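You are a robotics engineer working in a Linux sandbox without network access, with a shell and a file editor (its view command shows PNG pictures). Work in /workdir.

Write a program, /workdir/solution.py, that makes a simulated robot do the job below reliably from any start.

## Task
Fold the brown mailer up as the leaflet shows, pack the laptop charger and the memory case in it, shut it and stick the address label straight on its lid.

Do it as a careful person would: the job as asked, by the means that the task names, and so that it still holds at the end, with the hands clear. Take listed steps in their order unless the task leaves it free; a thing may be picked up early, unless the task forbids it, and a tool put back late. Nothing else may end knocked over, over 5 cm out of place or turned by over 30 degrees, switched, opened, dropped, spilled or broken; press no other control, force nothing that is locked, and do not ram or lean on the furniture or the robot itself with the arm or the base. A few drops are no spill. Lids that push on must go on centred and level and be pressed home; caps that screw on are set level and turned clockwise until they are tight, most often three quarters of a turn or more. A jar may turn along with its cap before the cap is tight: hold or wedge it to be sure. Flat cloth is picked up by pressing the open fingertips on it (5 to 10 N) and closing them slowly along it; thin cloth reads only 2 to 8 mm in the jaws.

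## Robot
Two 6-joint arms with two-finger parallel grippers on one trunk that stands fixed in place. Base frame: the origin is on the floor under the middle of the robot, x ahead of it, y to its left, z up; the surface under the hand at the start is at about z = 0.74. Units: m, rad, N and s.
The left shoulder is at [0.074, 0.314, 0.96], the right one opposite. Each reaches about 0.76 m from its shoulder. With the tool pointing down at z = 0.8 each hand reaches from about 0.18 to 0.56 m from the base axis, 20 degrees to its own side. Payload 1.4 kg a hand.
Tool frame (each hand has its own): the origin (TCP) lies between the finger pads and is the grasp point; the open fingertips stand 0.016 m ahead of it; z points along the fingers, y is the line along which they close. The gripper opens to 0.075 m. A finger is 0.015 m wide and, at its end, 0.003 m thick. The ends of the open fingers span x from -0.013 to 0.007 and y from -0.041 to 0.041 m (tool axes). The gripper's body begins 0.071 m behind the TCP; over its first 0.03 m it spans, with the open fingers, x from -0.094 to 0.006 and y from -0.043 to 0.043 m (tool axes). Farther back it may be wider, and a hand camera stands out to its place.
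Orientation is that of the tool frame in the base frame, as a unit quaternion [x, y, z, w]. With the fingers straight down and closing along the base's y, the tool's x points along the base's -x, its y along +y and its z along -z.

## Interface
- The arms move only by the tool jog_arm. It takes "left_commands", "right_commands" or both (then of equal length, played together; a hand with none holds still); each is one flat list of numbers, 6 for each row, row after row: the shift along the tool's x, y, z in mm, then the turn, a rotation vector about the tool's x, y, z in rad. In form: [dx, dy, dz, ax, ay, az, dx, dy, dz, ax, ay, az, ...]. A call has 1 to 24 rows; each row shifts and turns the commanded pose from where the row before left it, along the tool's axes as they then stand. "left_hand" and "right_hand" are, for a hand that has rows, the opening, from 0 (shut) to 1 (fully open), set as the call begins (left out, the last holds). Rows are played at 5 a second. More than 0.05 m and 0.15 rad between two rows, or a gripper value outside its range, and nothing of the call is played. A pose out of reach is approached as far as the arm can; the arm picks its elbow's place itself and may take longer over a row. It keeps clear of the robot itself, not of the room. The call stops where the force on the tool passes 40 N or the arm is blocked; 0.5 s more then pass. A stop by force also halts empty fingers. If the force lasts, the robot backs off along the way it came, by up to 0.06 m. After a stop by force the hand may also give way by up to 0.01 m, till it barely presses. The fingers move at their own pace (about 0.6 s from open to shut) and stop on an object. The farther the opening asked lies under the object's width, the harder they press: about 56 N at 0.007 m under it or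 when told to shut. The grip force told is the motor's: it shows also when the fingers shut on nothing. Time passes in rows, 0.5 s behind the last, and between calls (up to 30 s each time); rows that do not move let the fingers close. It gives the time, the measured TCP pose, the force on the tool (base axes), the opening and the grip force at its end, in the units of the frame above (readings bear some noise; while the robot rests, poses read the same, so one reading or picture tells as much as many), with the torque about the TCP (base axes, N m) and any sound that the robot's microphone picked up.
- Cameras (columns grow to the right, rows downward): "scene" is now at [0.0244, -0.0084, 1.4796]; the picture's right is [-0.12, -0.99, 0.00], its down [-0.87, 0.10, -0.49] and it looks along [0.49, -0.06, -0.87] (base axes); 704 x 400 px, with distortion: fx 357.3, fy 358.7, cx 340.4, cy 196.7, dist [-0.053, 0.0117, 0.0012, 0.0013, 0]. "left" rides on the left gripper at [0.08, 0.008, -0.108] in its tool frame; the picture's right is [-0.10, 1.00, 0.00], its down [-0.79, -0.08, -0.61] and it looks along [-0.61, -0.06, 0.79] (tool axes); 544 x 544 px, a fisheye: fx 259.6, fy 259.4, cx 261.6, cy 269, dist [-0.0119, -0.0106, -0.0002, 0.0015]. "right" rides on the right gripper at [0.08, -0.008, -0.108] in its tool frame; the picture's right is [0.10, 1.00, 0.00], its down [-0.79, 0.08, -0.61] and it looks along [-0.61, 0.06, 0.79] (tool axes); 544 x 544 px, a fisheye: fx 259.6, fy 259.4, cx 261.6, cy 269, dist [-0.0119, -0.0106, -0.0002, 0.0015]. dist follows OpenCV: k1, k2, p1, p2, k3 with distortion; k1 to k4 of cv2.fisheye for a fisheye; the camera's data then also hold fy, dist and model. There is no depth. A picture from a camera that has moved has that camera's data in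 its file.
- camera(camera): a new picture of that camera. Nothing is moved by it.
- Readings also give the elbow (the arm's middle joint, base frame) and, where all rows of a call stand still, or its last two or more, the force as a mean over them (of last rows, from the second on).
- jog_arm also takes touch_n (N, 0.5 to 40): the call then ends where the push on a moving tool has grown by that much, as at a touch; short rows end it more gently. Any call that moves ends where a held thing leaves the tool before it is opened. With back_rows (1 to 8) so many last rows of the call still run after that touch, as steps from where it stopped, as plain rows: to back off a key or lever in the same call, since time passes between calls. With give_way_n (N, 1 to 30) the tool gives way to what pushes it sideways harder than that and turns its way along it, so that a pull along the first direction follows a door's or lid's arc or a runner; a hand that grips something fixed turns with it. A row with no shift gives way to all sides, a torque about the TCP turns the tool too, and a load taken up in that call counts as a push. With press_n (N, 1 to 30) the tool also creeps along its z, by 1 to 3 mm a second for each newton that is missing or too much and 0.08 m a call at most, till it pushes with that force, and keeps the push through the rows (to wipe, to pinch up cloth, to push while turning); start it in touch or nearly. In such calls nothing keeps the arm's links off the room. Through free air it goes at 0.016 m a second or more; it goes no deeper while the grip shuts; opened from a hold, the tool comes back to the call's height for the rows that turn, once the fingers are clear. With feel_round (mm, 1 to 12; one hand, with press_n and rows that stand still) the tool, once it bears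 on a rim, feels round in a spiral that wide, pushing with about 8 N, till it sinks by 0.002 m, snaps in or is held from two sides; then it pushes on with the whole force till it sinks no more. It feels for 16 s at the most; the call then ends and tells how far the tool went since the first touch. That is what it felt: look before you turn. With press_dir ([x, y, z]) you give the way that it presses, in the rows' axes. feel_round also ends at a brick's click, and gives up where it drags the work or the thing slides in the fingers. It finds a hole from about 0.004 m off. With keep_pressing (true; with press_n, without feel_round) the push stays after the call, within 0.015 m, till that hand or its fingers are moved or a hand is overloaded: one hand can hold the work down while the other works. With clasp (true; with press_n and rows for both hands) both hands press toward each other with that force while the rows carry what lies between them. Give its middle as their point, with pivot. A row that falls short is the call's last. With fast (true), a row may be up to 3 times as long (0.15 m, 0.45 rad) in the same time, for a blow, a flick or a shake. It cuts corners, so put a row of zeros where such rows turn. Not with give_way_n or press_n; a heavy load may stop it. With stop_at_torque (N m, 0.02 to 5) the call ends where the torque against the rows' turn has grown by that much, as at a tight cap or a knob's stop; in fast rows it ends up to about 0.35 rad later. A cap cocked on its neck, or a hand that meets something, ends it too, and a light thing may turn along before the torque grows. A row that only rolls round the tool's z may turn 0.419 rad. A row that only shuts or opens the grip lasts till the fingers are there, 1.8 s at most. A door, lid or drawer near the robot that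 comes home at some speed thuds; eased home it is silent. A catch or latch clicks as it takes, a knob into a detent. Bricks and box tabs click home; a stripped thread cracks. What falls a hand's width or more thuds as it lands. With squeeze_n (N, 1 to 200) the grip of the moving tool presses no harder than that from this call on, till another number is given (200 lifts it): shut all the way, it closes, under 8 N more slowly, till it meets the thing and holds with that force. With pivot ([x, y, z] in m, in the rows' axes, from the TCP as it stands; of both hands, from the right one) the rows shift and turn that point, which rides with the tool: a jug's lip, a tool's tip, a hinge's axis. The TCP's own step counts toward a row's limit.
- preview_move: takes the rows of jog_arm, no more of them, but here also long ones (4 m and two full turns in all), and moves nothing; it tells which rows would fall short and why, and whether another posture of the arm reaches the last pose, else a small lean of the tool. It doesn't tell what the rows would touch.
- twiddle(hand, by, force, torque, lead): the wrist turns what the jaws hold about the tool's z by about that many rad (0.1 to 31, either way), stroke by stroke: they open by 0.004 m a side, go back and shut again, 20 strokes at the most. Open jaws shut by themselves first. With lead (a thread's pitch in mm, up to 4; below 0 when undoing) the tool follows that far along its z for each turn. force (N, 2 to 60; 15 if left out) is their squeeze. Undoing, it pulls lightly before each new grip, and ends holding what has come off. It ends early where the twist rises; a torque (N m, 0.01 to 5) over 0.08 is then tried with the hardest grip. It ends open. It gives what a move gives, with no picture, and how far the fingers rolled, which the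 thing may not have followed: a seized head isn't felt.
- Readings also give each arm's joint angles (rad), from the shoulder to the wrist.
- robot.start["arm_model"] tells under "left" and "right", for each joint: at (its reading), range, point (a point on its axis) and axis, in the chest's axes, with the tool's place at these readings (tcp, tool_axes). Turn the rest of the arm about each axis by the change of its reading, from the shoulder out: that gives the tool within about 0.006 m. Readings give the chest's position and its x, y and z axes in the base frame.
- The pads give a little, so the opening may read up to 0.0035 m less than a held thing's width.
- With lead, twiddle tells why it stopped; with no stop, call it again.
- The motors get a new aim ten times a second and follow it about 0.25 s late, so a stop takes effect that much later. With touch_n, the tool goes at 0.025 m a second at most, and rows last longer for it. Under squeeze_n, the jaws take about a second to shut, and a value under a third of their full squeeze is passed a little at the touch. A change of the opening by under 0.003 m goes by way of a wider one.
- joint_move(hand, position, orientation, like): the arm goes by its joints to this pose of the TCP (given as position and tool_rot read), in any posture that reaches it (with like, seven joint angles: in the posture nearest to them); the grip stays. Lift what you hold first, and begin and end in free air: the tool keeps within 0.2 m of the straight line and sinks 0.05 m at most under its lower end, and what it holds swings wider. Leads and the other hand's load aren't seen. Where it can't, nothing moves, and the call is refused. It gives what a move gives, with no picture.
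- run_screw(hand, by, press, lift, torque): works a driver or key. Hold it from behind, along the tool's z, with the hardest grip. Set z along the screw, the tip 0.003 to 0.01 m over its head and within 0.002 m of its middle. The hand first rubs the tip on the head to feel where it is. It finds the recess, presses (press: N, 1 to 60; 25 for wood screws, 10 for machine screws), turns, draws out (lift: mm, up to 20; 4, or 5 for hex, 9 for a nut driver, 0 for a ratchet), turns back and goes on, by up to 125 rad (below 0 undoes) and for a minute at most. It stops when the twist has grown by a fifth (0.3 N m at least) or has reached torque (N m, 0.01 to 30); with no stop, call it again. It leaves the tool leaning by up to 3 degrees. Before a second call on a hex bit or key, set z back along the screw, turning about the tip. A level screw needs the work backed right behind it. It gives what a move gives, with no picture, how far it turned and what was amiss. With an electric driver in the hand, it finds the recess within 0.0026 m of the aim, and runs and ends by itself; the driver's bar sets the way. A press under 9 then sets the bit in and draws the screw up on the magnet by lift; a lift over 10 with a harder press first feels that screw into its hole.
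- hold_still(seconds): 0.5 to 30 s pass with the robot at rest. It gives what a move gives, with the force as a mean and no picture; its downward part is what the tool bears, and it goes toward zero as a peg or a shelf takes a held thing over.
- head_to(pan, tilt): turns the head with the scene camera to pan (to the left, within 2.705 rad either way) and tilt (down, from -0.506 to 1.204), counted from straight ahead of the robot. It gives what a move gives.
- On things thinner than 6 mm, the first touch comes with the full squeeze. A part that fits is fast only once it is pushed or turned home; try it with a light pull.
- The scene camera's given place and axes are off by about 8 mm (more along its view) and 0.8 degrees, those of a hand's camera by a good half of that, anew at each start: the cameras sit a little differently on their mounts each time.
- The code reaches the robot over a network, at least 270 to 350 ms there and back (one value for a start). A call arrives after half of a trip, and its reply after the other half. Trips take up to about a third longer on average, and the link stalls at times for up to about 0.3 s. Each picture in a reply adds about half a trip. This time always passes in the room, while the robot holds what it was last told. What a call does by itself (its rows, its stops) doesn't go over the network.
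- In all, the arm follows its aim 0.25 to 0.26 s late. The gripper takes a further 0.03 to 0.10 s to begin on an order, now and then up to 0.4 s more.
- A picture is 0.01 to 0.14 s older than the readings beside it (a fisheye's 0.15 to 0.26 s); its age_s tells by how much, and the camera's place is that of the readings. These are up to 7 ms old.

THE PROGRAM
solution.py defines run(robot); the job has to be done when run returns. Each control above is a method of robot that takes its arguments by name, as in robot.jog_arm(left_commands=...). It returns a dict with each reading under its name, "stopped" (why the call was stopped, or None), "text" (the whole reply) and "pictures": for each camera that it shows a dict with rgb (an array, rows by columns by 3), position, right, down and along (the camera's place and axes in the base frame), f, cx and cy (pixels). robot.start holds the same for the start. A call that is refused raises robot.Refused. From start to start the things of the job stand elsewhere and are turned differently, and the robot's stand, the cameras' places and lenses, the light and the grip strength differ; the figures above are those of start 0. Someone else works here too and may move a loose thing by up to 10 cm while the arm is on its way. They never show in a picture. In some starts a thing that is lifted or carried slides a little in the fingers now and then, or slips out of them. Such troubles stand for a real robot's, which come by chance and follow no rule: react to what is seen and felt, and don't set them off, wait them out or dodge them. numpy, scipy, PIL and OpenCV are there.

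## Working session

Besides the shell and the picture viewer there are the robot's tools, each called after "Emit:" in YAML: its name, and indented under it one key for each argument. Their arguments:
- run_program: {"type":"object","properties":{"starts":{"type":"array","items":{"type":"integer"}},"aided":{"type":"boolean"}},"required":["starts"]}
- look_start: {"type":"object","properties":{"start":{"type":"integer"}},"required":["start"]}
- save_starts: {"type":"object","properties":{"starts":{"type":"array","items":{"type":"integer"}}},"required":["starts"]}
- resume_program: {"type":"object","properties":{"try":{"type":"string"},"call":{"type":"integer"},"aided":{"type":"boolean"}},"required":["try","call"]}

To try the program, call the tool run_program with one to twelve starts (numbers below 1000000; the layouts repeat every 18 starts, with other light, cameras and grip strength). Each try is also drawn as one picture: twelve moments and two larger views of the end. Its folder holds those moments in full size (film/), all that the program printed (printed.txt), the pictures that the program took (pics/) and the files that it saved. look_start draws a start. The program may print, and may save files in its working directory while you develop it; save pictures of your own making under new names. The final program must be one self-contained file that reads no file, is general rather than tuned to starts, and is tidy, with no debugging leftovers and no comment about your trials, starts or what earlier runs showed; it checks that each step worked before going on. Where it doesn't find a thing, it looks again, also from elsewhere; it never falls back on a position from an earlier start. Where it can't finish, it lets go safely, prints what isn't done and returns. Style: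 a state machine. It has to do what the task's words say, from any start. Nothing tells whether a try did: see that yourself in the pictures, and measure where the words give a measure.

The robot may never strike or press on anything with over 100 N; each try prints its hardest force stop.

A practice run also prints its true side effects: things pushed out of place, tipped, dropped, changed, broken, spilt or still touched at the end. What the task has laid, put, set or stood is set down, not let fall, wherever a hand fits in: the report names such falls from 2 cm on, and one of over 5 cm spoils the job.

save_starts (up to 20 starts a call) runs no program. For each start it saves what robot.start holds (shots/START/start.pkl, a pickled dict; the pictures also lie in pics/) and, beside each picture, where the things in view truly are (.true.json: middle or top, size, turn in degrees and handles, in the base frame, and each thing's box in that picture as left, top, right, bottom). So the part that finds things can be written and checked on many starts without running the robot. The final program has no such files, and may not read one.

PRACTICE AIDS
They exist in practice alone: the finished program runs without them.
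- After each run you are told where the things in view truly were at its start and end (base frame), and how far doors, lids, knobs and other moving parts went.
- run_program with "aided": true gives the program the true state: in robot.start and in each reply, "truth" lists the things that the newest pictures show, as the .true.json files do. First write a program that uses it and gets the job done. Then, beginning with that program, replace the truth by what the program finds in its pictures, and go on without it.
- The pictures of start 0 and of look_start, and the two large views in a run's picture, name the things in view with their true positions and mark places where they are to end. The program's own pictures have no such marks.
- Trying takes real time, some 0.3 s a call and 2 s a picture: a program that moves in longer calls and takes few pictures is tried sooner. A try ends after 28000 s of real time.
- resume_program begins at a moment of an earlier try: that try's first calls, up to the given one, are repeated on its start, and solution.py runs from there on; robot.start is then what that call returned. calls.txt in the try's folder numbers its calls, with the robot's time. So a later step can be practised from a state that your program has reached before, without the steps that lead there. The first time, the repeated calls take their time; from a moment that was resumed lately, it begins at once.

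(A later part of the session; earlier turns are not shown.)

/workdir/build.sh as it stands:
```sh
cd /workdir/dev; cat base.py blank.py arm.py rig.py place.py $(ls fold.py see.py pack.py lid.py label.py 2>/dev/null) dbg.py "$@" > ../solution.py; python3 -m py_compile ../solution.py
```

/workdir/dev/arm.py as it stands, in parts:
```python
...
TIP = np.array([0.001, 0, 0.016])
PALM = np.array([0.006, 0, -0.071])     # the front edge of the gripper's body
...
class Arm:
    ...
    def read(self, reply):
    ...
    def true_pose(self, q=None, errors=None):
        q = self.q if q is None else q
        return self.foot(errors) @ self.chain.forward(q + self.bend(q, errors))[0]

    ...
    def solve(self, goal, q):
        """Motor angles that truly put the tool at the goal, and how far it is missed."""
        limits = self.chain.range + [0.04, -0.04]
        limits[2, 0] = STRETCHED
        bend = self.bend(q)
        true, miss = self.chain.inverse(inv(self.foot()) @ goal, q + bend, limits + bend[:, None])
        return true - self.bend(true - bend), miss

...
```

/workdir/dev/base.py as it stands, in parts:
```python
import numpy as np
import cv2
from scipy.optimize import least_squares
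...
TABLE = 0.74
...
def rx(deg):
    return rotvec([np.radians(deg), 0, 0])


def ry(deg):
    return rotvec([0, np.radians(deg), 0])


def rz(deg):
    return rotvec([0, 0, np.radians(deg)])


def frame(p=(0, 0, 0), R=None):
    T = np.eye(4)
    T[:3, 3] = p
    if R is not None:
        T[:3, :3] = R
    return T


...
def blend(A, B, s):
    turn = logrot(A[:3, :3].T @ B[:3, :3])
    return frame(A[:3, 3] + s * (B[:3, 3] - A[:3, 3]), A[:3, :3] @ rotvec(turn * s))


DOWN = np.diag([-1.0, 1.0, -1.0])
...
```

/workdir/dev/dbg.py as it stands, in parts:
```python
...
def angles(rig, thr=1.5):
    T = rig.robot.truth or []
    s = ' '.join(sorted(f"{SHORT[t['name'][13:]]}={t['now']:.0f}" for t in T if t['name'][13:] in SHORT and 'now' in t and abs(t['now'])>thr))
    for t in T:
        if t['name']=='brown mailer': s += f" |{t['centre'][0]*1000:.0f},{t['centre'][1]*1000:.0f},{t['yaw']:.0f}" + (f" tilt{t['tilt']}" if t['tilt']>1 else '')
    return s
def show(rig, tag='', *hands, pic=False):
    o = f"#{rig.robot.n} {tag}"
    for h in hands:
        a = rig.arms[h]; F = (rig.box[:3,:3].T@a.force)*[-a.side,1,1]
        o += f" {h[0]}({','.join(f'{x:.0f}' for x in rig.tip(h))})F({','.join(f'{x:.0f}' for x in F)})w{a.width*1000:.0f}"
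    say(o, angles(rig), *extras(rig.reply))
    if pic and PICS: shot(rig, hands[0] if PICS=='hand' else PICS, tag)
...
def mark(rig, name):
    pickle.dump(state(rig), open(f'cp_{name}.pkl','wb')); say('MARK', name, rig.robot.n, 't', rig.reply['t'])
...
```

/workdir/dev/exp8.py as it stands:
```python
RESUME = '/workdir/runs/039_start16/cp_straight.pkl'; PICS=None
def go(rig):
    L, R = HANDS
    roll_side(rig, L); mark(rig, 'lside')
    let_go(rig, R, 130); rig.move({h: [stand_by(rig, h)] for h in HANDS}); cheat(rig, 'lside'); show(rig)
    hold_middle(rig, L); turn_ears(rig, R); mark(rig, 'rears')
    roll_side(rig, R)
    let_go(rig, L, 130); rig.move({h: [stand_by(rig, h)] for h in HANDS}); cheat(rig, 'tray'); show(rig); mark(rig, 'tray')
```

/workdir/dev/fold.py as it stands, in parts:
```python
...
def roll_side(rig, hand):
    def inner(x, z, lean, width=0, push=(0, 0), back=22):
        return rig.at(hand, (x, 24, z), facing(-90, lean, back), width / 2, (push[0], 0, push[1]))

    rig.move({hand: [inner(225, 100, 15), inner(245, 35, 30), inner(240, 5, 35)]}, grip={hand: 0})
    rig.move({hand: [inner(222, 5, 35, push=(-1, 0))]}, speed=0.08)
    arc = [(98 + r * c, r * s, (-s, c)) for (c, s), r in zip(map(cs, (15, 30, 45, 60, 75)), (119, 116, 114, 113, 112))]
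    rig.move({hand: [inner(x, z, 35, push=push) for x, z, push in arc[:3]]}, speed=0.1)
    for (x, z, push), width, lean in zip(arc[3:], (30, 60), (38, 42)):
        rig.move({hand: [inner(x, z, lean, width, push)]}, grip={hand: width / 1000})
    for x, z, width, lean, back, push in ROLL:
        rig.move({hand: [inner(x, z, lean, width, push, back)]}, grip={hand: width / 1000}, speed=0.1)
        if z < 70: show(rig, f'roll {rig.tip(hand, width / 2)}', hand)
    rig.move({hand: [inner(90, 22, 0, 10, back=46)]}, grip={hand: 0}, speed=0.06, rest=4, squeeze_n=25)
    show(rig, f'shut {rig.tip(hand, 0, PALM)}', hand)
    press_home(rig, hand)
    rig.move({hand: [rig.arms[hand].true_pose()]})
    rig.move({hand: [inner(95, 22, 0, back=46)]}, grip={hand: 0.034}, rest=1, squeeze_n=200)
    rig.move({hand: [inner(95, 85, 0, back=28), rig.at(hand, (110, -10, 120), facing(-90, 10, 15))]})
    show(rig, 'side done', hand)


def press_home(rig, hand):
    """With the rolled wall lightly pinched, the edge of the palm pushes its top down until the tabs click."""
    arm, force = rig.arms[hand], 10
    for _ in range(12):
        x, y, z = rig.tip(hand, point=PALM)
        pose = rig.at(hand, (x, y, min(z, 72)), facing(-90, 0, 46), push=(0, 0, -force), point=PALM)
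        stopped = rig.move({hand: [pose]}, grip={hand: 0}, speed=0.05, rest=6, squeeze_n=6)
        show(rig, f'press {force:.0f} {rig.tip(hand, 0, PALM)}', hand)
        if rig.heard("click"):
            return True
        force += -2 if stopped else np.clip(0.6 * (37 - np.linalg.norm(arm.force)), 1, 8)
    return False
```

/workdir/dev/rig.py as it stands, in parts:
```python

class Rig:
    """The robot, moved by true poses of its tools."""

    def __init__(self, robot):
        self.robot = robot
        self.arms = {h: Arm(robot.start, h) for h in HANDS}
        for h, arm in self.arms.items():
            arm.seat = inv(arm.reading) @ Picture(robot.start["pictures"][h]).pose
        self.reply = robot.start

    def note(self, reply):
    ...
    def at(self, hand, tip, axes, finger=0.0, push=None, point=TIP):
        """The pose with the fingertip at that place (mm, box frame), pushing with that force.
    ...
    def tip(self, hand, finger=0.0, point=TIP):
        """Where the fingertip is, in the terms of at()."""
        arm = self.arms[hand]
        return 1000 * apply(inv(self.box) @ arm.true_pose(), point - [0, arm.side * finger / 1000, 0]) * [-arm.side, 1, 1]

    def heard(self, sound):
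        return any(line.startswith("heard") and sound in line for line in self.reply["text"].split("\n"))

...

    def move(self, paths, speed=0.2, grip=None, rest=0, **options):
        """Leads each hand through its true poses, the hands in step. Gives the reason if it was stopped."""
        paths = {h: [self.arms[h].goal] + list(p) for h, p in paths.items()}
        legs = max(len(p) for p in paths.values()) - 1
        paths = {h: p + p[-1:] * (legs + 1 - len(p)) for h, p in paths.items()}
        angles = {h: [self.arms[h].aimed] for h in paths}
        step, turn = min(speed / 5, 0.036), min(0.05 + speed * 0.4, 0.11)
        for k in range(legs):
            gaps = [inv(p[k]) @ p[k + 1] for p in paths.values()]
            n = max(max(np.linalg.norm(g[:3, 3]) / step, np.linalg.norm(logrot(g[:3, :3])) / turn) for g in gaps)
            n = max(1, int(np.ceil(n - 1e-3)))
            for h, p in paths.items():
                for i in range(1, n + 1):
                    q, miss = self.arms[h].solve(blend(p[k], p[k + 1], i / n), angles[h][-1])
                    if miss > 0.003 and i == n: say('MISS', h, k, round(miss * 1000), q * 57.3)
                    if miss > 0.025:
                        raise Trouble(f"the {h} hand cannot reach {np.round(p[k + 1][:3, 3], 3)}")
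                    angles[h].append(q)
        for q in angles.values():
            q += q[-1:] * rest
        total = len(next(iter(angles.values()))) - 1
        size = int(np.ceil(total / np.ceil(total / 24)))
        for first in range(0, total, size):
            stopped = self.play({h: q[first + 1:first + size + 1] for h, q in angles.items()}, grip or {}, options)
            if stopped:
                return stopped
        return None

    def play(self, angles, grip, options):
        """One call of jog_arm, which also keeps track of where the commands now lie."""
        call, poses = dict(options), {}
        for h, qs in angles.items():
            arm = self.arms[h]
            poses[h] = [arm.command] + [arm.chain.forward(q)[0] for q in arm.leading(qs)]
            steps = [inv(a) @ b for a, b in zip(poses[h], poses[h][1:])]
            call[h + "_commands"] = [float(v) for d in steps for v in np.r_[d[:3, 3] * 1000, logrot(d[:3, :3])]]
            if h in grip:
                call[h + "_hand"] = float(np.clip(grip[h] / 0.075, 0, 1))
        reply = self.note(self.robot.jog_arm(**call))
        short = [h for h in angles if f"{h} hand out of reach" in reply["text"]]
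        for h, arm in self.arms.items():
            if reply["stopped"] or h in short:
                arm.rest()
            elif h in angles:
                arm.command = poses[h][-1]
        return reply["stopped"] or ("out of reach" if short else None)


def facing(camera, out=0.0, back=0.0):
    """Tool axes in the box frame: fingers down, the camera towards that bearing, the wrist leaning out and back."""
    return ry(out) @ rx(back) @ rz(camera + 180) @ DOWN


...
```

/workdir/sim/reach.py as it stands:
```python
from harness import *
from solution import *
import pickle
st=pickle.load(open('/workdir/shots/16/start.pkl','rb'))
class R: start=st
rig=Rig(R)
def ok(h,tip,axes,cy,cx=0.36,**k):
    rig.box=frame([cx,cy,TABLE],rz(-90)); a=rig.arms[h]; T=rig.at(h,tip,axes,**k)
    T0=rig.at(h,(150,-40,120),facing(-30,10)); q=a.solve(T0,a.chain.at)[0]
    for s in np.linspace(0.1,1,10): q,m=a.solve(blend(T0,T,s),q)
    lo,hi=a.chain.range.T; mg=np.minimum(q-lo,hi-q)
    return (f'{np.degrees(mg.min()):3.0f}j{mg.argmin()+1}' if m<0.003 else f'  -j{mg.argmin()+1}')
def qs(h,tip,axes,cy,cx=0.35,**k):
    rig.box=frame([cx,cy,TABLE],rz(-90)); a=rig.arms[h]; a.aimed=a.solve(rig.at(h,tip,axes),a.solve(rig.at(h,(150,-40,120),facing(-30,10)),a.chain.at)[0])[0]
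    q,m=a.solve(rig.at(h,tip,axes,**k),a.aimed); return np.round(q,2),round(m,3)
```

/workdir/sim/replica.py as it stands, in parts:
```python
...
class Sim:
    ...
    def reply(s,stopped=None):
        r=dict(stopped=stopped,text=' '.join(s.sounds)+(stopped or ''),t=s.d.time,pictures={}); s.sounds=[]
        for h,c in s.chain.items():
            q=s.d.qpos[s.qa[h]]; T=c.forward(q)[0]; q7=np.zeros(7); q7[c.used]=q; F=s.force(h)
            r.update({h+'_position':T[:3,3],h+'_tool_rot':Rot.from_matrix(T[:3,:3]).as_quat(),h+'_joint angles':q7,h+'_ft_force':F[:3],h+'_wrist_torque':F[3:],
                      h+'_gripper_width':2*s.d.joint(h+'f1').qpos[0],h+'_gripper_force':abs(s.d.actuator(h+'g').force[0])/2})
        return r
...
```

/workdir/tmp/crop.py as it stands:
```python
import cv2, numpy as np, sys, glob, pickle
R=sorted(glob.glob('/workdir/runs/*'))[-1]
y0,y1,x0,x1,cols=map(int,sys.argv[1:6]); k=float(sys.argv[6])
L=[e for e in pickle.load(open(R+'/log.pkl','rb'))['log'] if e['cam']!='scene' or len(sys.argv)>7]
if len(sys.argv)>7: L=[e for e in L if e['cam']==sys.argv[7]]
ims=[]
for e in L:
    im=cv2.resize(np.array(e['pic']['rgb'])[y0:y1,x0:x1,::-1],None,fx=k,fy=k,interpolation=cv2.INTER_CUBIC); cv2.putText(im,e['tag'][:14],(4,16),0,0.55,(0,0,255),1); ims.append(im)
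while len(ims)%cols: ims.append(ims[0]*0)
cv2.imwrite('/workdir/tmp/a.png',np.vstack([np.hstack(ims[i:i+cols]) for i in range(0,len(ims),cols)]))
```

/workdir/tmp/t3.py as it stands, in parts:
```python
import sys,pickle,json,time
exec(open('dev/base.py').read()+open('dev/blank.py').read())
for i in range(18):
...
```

```bash
cd /workdir && cat $(ls -d runs/* | tail -1)/out.txt | sed 's/l[bf]e=90 //g; s/lw=20 //'| cut -c1-190; python3 tmp/crop.py 0 400 0 704 2 1 scene
```

```text
#169 roll [49.9 25.5 68. ] l(76,26,56)F(1,1,0)w57 B=78 F=81 L=-10 lbe=102 lfe=105 li=50 lo=92 lt=43 |361,12,-96
#170 roll [52.4 27.4 51.7] l(77,27,43)F(2,1,5)w52 B=78 F=81 lbe=100 lfe=103 li=58 lo=92 lt=55 |361,12,-96
#171 roll [56.1 28.1 38.3] l(79,28,33)F(2,1,4)w46 B=78 F=81 lbe=96 lfe=97 li=79 lo=91 lt=52 |361,12,-96
#172 roll [64.4 28.3 31.9] l(83,28,29)F(3,-0,6)w37 B=78 F=81 lbe=92 lfe=91 li=98 lo=90 lt=46 |361,12,-96
#173 roll [73.6 28.5 28.4] l(88,28,27)F(2,-2,5)w29 B=79 F=81 lbe=89 lfe=89 li=108 lo=89 lt=45 |361,12,-96
#174 roll [81.4 28.4 26.9] l(91,28,27)F(4,-2,4)w22 B=80 F=81 li=115 lo=90 lt=47 |361,12,-96
#175 shut [ 94.7 -37.9  82. ] l(95,30,27)F(0,0,2)w17 B=81 F=81 li=117 lo=90 lt=51 |361,12,-96
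#176 press 10 [ 95.8 -37.3  73.5] l(97,30,19)F(3,-4,13)w14 B=82 F=82 li=121 lo=90 lt=53 |361,12,-96
#177 press 18 [ 96.7 -37.7  72.9] l(98,30,18)F(2,-4,20)w13 B=82 F=82 li=119 lo=90 lt=56 |361,12,-96
#178 press 26 [ 99.8 -39.   69. ] l(101,29,14)F(1,-5,29)w8 B=83 F=83 li=118 lo=90 lt=62 |361,12,-96
#179 press 31 [ 98.8 -35.8  73.4] l(101,33,20)F(0,0,1)w8 B=83 F=83 li=117 lo=90 lt=62 |363,12,-96 stopped in row 4 (left hand): the force on the tool passed i
#180 press 29 [101.7 -38.6  68.7] l(101,29,13)F(2,-6,33)w8 B=83 F=83 li=117 lo=90 lt=62 |362,12,-96
#181 press 31 [101.1 -34.6  73.2] l(101,35,20)F(-0,0,3)w8 B=83 F=83 li=117 lo=90 lt=63 |363,13,-97 stopped in row 3 (left hand): the force on the tool passed i
#182 press 29 [103.2 -37.4  68.1] l(102,30,13)F(3,-3,29)w8 B=83 F=83 li=117 lo=90 lt=63 |363,13,-97
#183 press 33 [103.5 -32.2  73.2] l(102,37,20)F(1,0,4)w8 B=83 F=83 li=116 lo=90 lt=63 |365,15,-97 stopped in row 3 (left hand): the force on the tool passed i
#184 press 31 [105.2 -35.7  67.8] l(104,32,12)F(5,-8,34)w8 B=83 F=83 li=116 lo=90 lt=64 |366,16,-97
#185 press 33 [104.8 -30.3  73.1] l(105,39,21)F(2,2,2)w8 B=83 F=83 li=116 lo=90 lt=64 |369,18,-97 stopped in row 2 (left hand): the force on the tool passed i
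#186 press 31 [107.8 -33.   67.7] l(107,34,12)F(4,-6,34)w8 B=83 F=83 li=116 lo=90 lt=64 |369,18,-97
#187 press 32 [108.3 -27.3  72.9] l(108,42,20)F(0,0,3)w8 B=83 F=83 li=115 lo=90 lt=65 |372,20,-97 stopped in row 2 (left hand): the force on the tool passed i
#190 side done l(109,-14,112)F(-1,-0,-1)w34 B=80 F=82 L=-10 lbe=82 lfe=84 li=70 lo=51 lt=37 |356,12,-94
MARK lside 190 t 397.5
#193  lbe=82 lfe=84 li=70 lo=51 lt=37 ri=15 |356,12,-94
#196 hold l(13,-7,-1)F(0,-1,29)w0 B=80 F=82 L=-10 lbe=96 lfe=86 li=80 lo=58 lt=35 |356,12,-94
#197 behind r(147,89,34)F(5,-4,11)w0 B=81 F=82 lbe=97 lfe=86 li=81 lo=58 ri=15 |356,11,-94
#198 back ear r(57,43,25)F(2,-2,1)w0 B=81 F=83 lbe=97 lfe=86 li=81 lo=58 rbe=155 |356,11,-94
#200 ahead r(140,-91,18)F(0,-0,2)w0 B=82 F=83 lbe=97 lfe=86 li=81 lo=58 rbe=83 ri=15 |356,11,-94
#201 front ear r(57,-43,24)F(0,2,-1)w0 B=82 F=84 lbe=97 lfe=84 li=81 lo=58 lt=35 rbe=83 rfe=161 |356,11,-94
#202 ears done r(150,-22,100)F(-1,-0,-1)w0 B=82 F=84 lbe=97 lfe=84 li=81 lo=58 rbe=83 rfe=87 ri=15 |356,11,-94
MARK rears 202 t 430.7
#212 roll [49.6 24.5 68. ] r(75,25,55)F(2,-2,3)w57 B=83 F=84 lbe=96 lfe=84 li=81 rbe=90 rfe=91 ri=45 ro=90 rt=48 |357,11,-94
#213 roll [51.5 24.7 51.7] r(76,25,43)F(1,-2,6)w52 B=83 F=84 lbe=96 lfe=84 li=81 rbe=90 rfe=90 ri=48 ro=90 rt=65 |357,11,-94
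#214 roll [54.5 24.1 38.9] r(77,24,33)F(1,-1,2)w47 B=83 F=84 lbe=94 lfe=84 li=81 lo=58 rbe=90 rfe=90 ri=59 ro=90 rt=70 |357,11,-94
#215 roll [62.8 24.1 26.8] r(82,24,24)F(3,-3,5)w38 B=84 F=84 lbe=91 lfe=84 li=81 lo=58 rbe=90 rfe=90 ri=68 ro=90 rt=78 |357,11,-94
#216 roll [71.8 23.5 23.6] r(86,24,23)F(-1,1,3)w28 B=84 F=84 lfe=84 li=81 lo=58 rbe=90 rfe=90 ri=75 ro=90 rt=82 |357,11,-94
#217 roll [80.2 24.  23.2] r(90,24,23)F(1,0,1)w19 B=84 F=84 lbe=89 lfe=84 li=81 lo=57 rbe=90 rfe=90 ri=86 ro=90 rt=81 |357,11,-94
#218 shut [ 95.6 -42.   80.1] r(95,24,24)F(1,1,-0)w8 B=84 F=84 lbe=89 lfe=84 li=81 lo=57 rbe=90 rfe=90 ri=111 ro=90 rt=69 |357,11,-94
#219 press 10 [ 96.9 -42.1  77.1] r(97,25,22)F(2,-6,16)w8 B=84 F=85 lbe=89 lfe=84 li=81 lo=57 rbe=90 rfe=90 ri=110 ro=90 rt=70 |357,11,-94
#220 press 18 [ 96.9 -42.8  75.1] r(97,25,21)F(2,-7,21)w8 B=84 F=85 lbe=89 lfe=84 li=81 lo=57 rbe=90 rfe=90 ri=110 ro=90 rt=70 |357,11,-94
#221 press 26 [ 98.4 -44.5  71.1] r(99,25,18)F(1,-8,27)w8 B=84 F=85 lbe=89 lfe=84 li=81 lo=57 rbe=90 rfe=90 ri=110 ro=90 rt=70 |357,11,-94
#222 press 31 [ 99.7 -45.6  67.6] r(101,24,15)F(3,-8,27)w9 B=84 F=85 lbe=89 lfe=84 li=81 lo=57 rbe=90 rfe=90 ri=109 ro=90 rt=71 |357,11,-94
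#223 press 36 [100.4 -46.4  65.1] r(101,24,14)F(2,-9,31)w9 B=84 F=85 lbe=89 lfe=84 li=81 lo=57 rbe=90 rfe=90 ri=107 ro=90 rt=73 |357,11,-94
#224 press 39 [101.5 -47.5  62.4] r(103,23,12)F(2,-9,34)w9 B=84 F=85 lbe=89 lfe=84 li=81 lo=57 rbe=90 rfe=90 ri=101 ro=90 rt=80 |357,11,-94
#225 press 41 [ 96.2 -41.3  71.3] r(97,32,25)F(-0,0,3)w9 B=84 F=85 lbe=86 lfe=84 li=80 lo=57 rbe=90 rfe=90 ri=100 ro=90 rt=80 |363,10,-94 tilt2 heard: click, click stopped in row 2 (right ha
#228 side done r(114,-14,109)F(-1,-1,-2)w34 B=84 F=85 lbe=83 lfe=84 li=79 lo=52 rfe=90 ri=100 ro=90 rt=80 |358,4,-94
#231  lfe=84 li=70 lo=51 lt=37 rbe=90 rfe=90 ri=100 ro=90 rt=80 |358,4,-94
MARK tray 231 t 480.4
```

```bash
cd /workdir && python3 - <<'EOF'
s=open('dev/fold.py').read()
s=s.replace('''    rig.move({hand: [inner(90, 22, 0, 10, back=46)]}, grip={hand: 0}, speed=0.06, rest=4, squeeze_n=25)''','''    mark(rig, 'rolled' + hand)
    rig.move({hand: [inner(90, 22, 0, 10, back=45)]}, grip={hand: 0.009}, speed=0.06, rest=2)''')
s=s.replace("grip={hand: 0.034}, rest=1, squeeze_n=200)","grip={hand: 0.034}, rest=1)")
i=s.index('def press_home')
s=s[:i]+'''def press_home(rig, hand):
    """With the rolled wall between the fingers, the edge of the palm pushes its top down until the tabs click."""
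    arm, force = rig.arms[hand], 10
    x, y, _ = rig.tip(hand, point=PALM)
    for _ in range(10):
        pose = rig.at(hand, (x, y, 72), facing(-90, 0, 45), push=(-0.1 * force, 0, -force), point=PALM)
        stopped = rig.move({hand: [pose]}, speed=0.05, rest=6)
        show(rig, f'press {force:.0f} {rig.tip(hand, 0, PALM)} {arm.width*1000:.1f} {arm.squeeze}', hand)
        if rig.heard("click"):
            return True
        force += -2 if stopped else np.clip(0.6 * (37 - np.linalg.norm(arm.force)), 1, 6)
    return False
'''
open('dev/fold.py','w').write(s)
EOF
./build.sh exp8.py
```

```text
(no output)
```

Emit:
resume_program:
  try: "039_start16"
  call: 159
  aided: true

```text
start 16: the program ran to its end; ended at 455 s after 62 calls; force stops 0; side effects: none; picture: runs/044_start16/film.png
truly, at the start (base frame, m): brown mailer middle [0.334, -0.023, 0.741], turned -93.0 degrees; laptop charger middle [0.292, 0.352, 0.751], turned -82.0 degrees; brown mailer inside top [0.338, -0.023, 0.743], turned -93.0 degrees; memory case middle [0.493, 0.331, 0.748], turned -21.0 degrees; address label middle [0.476, -0.287, 0.815], turned -76.0 degrees; new keyboard middle [0.41, -0.565, 0.751], turned 0.0 degrees; retaining cap middle [0.431, -0.696, 0.767], turned -90.0 degrees; brown mailer left inner wall middle [0.345, 0.176, 0.741], turned to 0.0 degrees (shut 90.0, open 0.0); brown mailer left front ear middle [0.249, 0.104, 0.741], turned to -0.0 degrees (shut 90.0, open 0.0); brown mailer left wall top middle [0.343, 0.142, 0.741], turned to 0.0 degrees (shut 90.0, open 0.0); brown mailer left outer wall middle [0.341, 0.107, 0.741], turned to 0.0 degrees (shut 90.0, open 0.0); label feeder middle [0.501, -0.281, 0.777],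 turned -76.0 degrees; steel bracket middle [0.475, -0.707, 0.765], turned -90.0 degrees; retaining cap middle [0.519, -0.696, 0.767], turned -90.0 degrees; brown mailer right inner wall middle [0.323, -0.222, 0.741], turned to 0.0 degrees (shut 90.0, open 0.0); brown mailer left back ear middle [0.432, 0.094, 0.741], turned to 0.0 degrees (shut 90.0, open 0.0)
truly, at the end (base frame, m): brown mailer middle [0.368, 0.011, 0.741], turned -97.0 degrees; laptop charger middle [0.292, 0.352, 0.751], turned -82.0 degrees; brown mailer inside top [0.372, 0.01, 0.743], turned -97.0 degrees; memory case middle [0.493, 0.331, 0.748], turned -21.0 degrees; address label middle [0.476, -0.287, 0.815], turned -76.0 degrees; brown mailer left lid wing middle [0.457, 0.11, 0.865], turned to 19.7 degrees (shut 90.0, open 0.0); brown mailer right wall top middle [0.357, -0.084, 0.805], turned to 80.5 degrees (shut 90.0, open 0.0); brown mailer left wall top middle [0.379, 0.105, 0.805], turned to 83.4 degrees (shut 90.0, open 0.0); brown mailer right lid wing middle [0.439, -0.109, 0.863], turned to 0.1 degrees (shut 90.0, open 0.0); brown mailer right front ear middle [0.32, -0.08, 0.774], turned to 89.5 degrees (shut 90.0, open 0.0); brown mailer left front ear middle [0.342, 0.109, 0.774], turned to 89.5 degrees (shut 90.0, open 0.0); brown mailer right outer wall middle [0.356, -0.087, 0.773], turned to 89.6 degrees (shut 90.0, open 0.0); brown mailer left outer wall middle [0.379, 0.108, 0.773], turned to 89.5 degrees (shut 90.0, open 0.0); brown mailer right inner wall middle [0.357, -0.08, 0.775], turned to 98.7 degrees (shut 90.0, open 0.0); brown mailer left inner wall middle [0.378, 0.101, 0.774], turned to 95.9 degrees (shut 90.0, open 0.0); brown mailer right back ear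 middle [0.394, -0.088, 0.774], turned to 89.5 degrees (shut 90.0, open 0.0)
truly, parts that move: brown mailer left inner wall turns from 90 (shut) to 0 (open) degrees: 0 at the start, 0 to 122.7 on the way, 95.9 at the end; brown mailer left front ear turns from 90 (shut) to 0 (open) degrees: -0 at the start, -0 to 105.7 on the way, 89.5 at the end; brown mailer left wall top turns from 90 (shut) to 0 (open) degrees: 0 at the start, -0.4 to 84.7 on the way, 83.4 at the end; brown mailer left outer wall turns from 90 (shut) to 0 (open) degrees: 0 at the start, 0 to 92.5 on the way, 89.5 at the end; brown mailer right inner wall turns from 90 (shut) to 0 (open) degrees: 0 at the start, 0 to 105.8 on the way, 98.7 at the end; brown mailer left back ear turns from 90 (shut) to 0 (open) degrees: 0 at the start, 0 to 101.7 on the way, 89.5 at the end; brown mailer front wall turns from 90 (shut) to 0 (open) degrees: 81.8 at the start, 80.8 to 84.2 on the way, 84.2 at the end; brown mailer back wall turns from 90 (shut) to 0 (open) degrees: 79.9 at the start, 78.4 to 84.2 on the way, 84 at the end
```

```bash
cd /workdir && cat $(ls -d runs/* | tail -1)/out.txt | sed 's/[lr][bf]e=\(90\|89\) //g; s/lw=20 //'| cut -c1-170; python3 tmp/crop.py 0 400 0 704 2 1 scene
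```

```text
#169 roll [49.8 25.7 67.5] l(75,26,55)F(2,-3,2)w57 B=78 F=81 L=-10 lbe=102 lfe=106 li=52 lo=92 lt=41 |361,12,-96
#170 roll [52.5 27.5 51.9] l(77,27,43)F(2,1,5)w52 B=78 F=81 lbe=100 lfe=102 li=57 lo=92 lt=56 |361,12,-96
#171 roll [56.1 28.2 38.8] l(79,28,33)F(1,3,3)w47 B=78 F=81 lbe=96 lfe=98 li=79 lo=91 lt=52 |361,12,-96
#172 roll [64.5 28.1 30.2] l(83,28,28)F(3,-1,5)w38 B=79 F=81 lbe=92 lfe=91 li=98 lo=90 lt=46 |361,12,-96
#173 roll [73.5 28.4 28.3] l(87,28,27)F(1,-2,6)w29 B=79 F=81 li=107 lo=89 lt=46 |361,12,-96
#174 roll [81.3 28.5 27. ] l(91,28,27)F(3,-0,4)w22 B=80 F=81 li=114 lo=90 lt=48 |361,12,-96
MARK rolledleft 174 t 359.4
#175 shut [ 95.3 -37.7  83.3] l(97,29,27)F(1,0,0)w12 B=81 F=81 li=123 lo=90 lt=52 |361,12,-96
#176 press 10 [ 96. -35.  81.] 22.4 0.9 l(99,33,27)F(0,1,0)w22 B=82 F=82 li=116 lo=90 lt=46 |364,18,-96 stopped in row 6 (left hand): the held thing left the tool; 
#177 press 8 [ 95.4 -34.6  73.6] 9.5 7.7 l(95,32,17)F(1,1,6)w10 B=82 F=82 li=121 lo=90 lt=58 |364,9,-95
#178 press 14 [ 95.4 -35.1  73. ] 9.2 5.5 l(95,31,16)F(3,-0,15)w9 B=82 F=82 li=119 lo=90 lt=60 |364,9,-96
#179 press 20 [ 96.3 -32.5  74.2] 9.2 5.4 l(97,35,19)F(0,0,0)w9 B=82 F=82 li=119 lo=90 lt=61 |365,10,-96 stopped in row 1 (left hand): the held thing left the tool; 
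#180 press 18 [ 95.1 -35.6  72.5] 9.2 6.1 l(95,31,16)F(3,0,16)w9 B=83 F=83 li=116 lo=90 lt=64 |362,9,-96
#181 press 24 [ 94.9 -36.1  71.5] 9.5 6.4 l(94,31,16)F(5,-5,24)w10 B=83 F=83 li=111 lo=90 lt=69 |362,9,-97
#182 press 30 [ 95.4 -37.8  68.3] 9.5 7.5 l(95,29,13)F(5,-2,25)w10 B=84 F=84 li=102 lo=90 lt=79 |361,9,-97
#183 press 36 [ 95.7 -39.5  65.5] 9.5 8.7 l(96,27,10)F(5,-4,33)w10 B=84 F=84 li=97 lo=90 lt=84 |361,9,-97 heard: click, click
#186 side done l(107,-13,119)F(-0,-2,-1)w34 B=84 F=84 li=96 lo=90 lt=84 |362,12,-97
MARK lside 186 t 385.4
#189  li=96 lo=90 lt=84 ri=15 |362,12,-97
#192 hold l(12,4,3)F(4,-3,27)w0 B=84 F=84 L=-10 li=96 lo=90 lt=84 |364,10,-97
#193 behind r(144,91,33)F(5,-3,8)w0 B=84 F=84 li=96 lo=90 lt=84 |364,10,-97
#194 back ear r(58,44,25)F(2,-1,0)w0 B=84 F=84 li=96 lo=90 lt=84 rbe=156 |364,10,-97
#196 ahead r(143,-89,19)F(1,-0,3)w0 B=84 F=84 li=96 lo=90 lt=84 ri=15 |364,10,-97
#197 front ear r(57,-44,23)F(0,1,0)w0 B=84 F=84 li=96 lo=90 lt=84 rbe=84 rfe=166 |364,10,-97
#198 ears done r(149,-19,100)F(-1,-0,-3)w0 B=84 F=84 li=96 lo=90 lt=84 rbe=84 |365,10,-97
MARK rears 198 t 418.8
#208 roll [50.4 23.4 64.3] r(76,23,52)F(2,0,4)w57 B=84 F=84 li=96 lo=90 rbe=91 rfe=91 ri=40 ro=90 rt=57 |365,10,-97
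#209 roll [52.7 24.3 48.2] r(77,24,39)F(4,-2,5)w52 B=84 F=84 li=96 lo=90 ri=42 ro=90 rt=75 |365,10,-97
#210 roll [55.6 23.5 35.3] r(78,23,30)F(1,-0,3)w47 B=84 F=84 li=96 lo=90 ri=46 ro=90 rt=86 |365,9,-97
#211 roll [64.1 23.1 25.5] r(83,23,23)F(-1,2,3)w36 B=84 F=84 li=96 lo=90 ri=60 ro=90 rt=87 |365,9,-97
#212 roll [72.9 22.6 22. ] r(87,23,21)F(1,2,1)w28 B=84 F=84 li=96 lo=90 ri=71 ro=90 rt=87 |365,9,-97
#213 roll [81.3 22.6 22.1] r(91,23,22)F(1,1,-3)w19 B=84 F=84 li=96 lo=90 ri=90 ro=90 rt=78 |365,9,-97
MARK rolledright 213 t 440.3
#214 shut [ 95.8 -41.5  80.6] r(96,24,23)F(1,0,1)w10 B=84 F=84 li=96 lo=90 ri=106 ro=90 rt=74 |366,9,-97 stopped in row 3 (right hand): the held thing left the tool;
#215 press 10 [ 95.9 -41.2  70.5] 9.5 4.2 r(95,25,13)F(1,-1,9)w10 B=84 F=84 li=96 lo=90 ri=99 ro=90 rt=81 |366,11,-97 heard: click, click
#218 side done r(111,-10,120)F(-3,1,-1)w34 B=84 F=84 li=96 lo=90 lt=83 ri=99 ro=90 rt=80 |368,10,-97
#221  li=96 lo=90 lt=83 ri=99 ro=90 rt=80 |368,11,-97
MARK tray 221 t 454.3
```

```bash
cd /workdir
python3 - <<'EOF'
s=open('dev/rig.py').read()
s=s.replace("def move(self, paths, speed=0.2, grip=None, rest=0, **options):","def move(self, paths, speed=0.2, grip=None, rest=0, carrying=False, **options):")
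old=s[s.index("        for first in range(0, total, size):"):s.index("    def play(")]
new='''        for first in range(0, total, size):
            aims = {h: arm.goal for h, arm in self.arms.items()}
            stopped = self.play({h: q[first + 1:first + size + 1] for h, q in angles.items()}, grip or {}, options)
            if stopped and LOST in stopped and not carrying:
                # Card slipping from between the fingers is no fault: both hands take up what they were doing.
                done = min(first + int(re.search(r"in row (\\d+)", self.reply["text"]).group(1)), total)
                left = {h: [arm.true_pose(q) for q in angles[h][done:]] if h in angles else [aims[h]]
                        for h, arm in self.arms.items()}
                return self.move(left, speed, grip, **options)
            if stopped:
                return stopped
        return None

'''
s=s.replace(old,new)
s=s.replace("\n\nclass Rig:",'\n\nLOST = "left the tool"\n\n\nclass Rig:',1)
open('dev/rig.py','w').write(s)
s=open('dev/base.py').read()
s=s.replace("import numpy as np\n","import re\n\nimport numpy as np\n",1)
open('dev/base.py','w').write(s)
import pickle
d=pickle.load(open('runs/043_start16/log.pkl','rb'))
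EOF
grep -n -i "left the tool" runs/044_start16/*.txt | cut -c1-300 | head -3; sed -n 176,178p runs/044_start16/calls.txt | cut -c1-400
cat > sim/g1.py <<'EOF'
from reach import *
import json
for n in range(18):
    st=pickle.load(open(f'/workdir/shots/{n}/start.pkl','rb'))
    class R: start=st
    a=Rig(R).arms['left']
    T={}
    import glob
    for f in glob.glob(f'/workdir/shots/{n}/**/*.true.json',recursive=True):
        j=json.load(open(f)); j=j['things'] if isinstance(j,dict) and 'things' in j else j
        for t in j: T[t['name']]=t
    o=f'{n:2d}'
    for name in ('laptop charger','memory case'):
        if name not in T: o+=' | -'; continue
        t=T[name]; c=t.get('centre') or t.get('middle'); best=None
        for cost,p,r,fl in sorted((abs(p)/12+abs(r)/4,p,r,fl) for p in (0,-10,10,-20,20,-30,30,-40,40) for r in (0,-6,6,-12,12,-18,18) for fl in (0,180)):
            G=frame([c[0],c[1],TABLE+0.005],rz(t['yaw']+fl)@ry(p)@rx(r)@DOWN)@frame(-TIP)
            q=a.chain.at.copy(); T0=a.true_pose(q)
            for s in (0.25,0.5,0.75,1): q,m=a.solve(blend(T0,G,s),q)
            if m<0.001 and q[2]>0.85 and np.minimum(q-a.chain.range[:,0],a.chain.range[:,1]-q).min()>0.1: best=(p,r,fl,round(q[2],2)); break
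        o+=f' | {c[0]:.2f},{c[1]:.2f},{t["yaw"]:4.0f} {best}'
    print(o)
print(T['laptop charger'], T.get('memory case'), a.chain.range)
EOF
./build.sh exp8.py; cd sim; python3 g1.py
```

```text
runs/044_start16/out.txt:9:#176 press 10 [ 96. -35.  81.] 22.4 0.9 l(99,33,27)F(0,1,0)w22 B=82 F=82 lbe=90 lfe=90 li=116 lo=90 lt=46 lw=20 |364,18,-96 stopped in row 6 (left hand): the held thing left the tool; 
runs/044_start16/out.txt:12:#179 press 20 [ 96.3 -32.5  74.2] 9.2 5.4 l(97,35,19)F(0,0,0)w9 B=82 F=82 lbe=90 lfe=90 li=119 lo=90 lt=61 lw=20 |365,10,-96 stopped in row 1 (left hand): the held thing left the tool; 
runs/044_start16/out.txt:34:#214 shut [ 95.8 -41.5  80.6] r(96,24,23)F(1,0,1)w10 B=84 F=84 lbe=90 lfe=90 li=96 lo=90 rbe=90 rfe=90 ri=106 ro=90 rt=74 |366,9,-97 stopped in row 3 (right hand): the held thing left the tool;
176 363.0 s jog_arm
177 366.3 s jog_arm
178 368.8 s jog_arm
 0 | 0.41,0.35,-169 (0, 0, 180, np.float64(1.73)) | 0.59,0.28,-109 (0, 6, 0, np.float64(1.02))
 1 | 0.44,0.37,-114 (0, 0, 180, np.float64(1.61)) | 0.44,0.19, -78 (0, 0, 0, np.float64(1.62))
 2 | 0.58,0.26,  10 (-20, 0, 0, np.float64(1.2)) | 0.34,0.43, 150 (0, 0, 180, np.float64(2.05))
 3 | 0.43,0.32, 170 (0, 0, 180, np.float64(1.61)) | 0.58,0.23,-113 (10, 0, 0, np.float64(0.91))
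 4 | 0.30,0.23, 104 (0, 0, 0, np.float64(2.53)) | 0.45,0.22, -92 (0, 0, 0, np.float64(1.65))
 5 | 0.48,0.30, 129 (0, 0, 180, np.float64(1.38)) | 0.30,0.44, 133 (0, 0, 0, np.float64(2.36))
 6 | 0.32,0.41, -98 (0, 0, 0, np.float64(2.39)) | 0.51,0.41,  -2 (0, 0, 0, np.float64(0.86))
 7 | 0.41,0.26, 109 (0, 0, 0, np.float64(2.08)) | 0.30,0.26,  20 (0, 0, 0, np.float64(2.29))
 8 | 0.42,0.24, -92 (0, 0, 0, np.float64(1.87)) | 0.61,0.10,-122 (0, 18, 0, np.float64(0.95))
 9 | 0.20,0.21, -81 (0, 0, 0, np.float64(2.67)) | 0.34,0.34,  -9 (0, 0, 0, np.float64(2.12))
10 | 0.32,0.35,  79 (0, 0, 0, np.float64(2.3)) | 0.61,0.36,-148 (-30, 0, 180, np.float64(1.19))
11 | 0.47,0.32,  36 (0, 0, 0, np.float64(1.45)) | 0.60,0.17,  61 (0, 12, 180, np.float64(1.01))
12 | 0.37,0.22,  43 (0, 0, 0, np.float64(2.02)) | 0.61,0.17, 120 (-30, 0, 180, np.float64(0.87))
13 | 0.37,0.41, 101 (0, 0, 0, np.float64(2.05)) | 0.53,0.32, -70 (0, 0, 0, np.float64(1.08))
14 | 0.40,0.31,  65 (0, 0, 0, np.float64(1.92)) | 0.55,0.22, -37 (-10, 0, 0, np.float64(1.04))
15 | 0.34,0.27,-154 (0, 0, 180, np.float64(2.13)) | 0.30,0.36, 176 (0, 0, 180, np.float64(2.27))
16 | 0.29,0.35, -82 (0, 0, 0, np.float64(2.49)) | 0.49,0.33, -21 (0, 0, 0, np.float64(1.21))
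17 | 0.62,0.20, -58 (-30, 0, 0, np.float64(0.89)) | 0.37,0.27,-109 (0, 0, 0, np.float64(2.2))
{'name': 'laptop charger', 'centre': [0.618, 0.205, 0.751], 'size': [0.105, 0.044, 0.022], 'yaw': -58.0, 'tilt': 0, 'foot_top_z': [0.74, 0.762], 'box': [298, 304, 328, 335]} {'name': 'memory case', 'centre': [0.37, 0.271, 0.748], 'size': [0.082, 0.042, 0.016], 'yaw': -109.0, 'tilt': 0, 'foot_top_z': [0.74, 0.756], 'box': [332, 191, 385, 225]} [[-2.6  3. ]
 [-1.5  2.1]
 [ 0.   3.1]
 [-1.5  1.5]
 [ 0.   3.1]
 [-2.1  2.1]]
```

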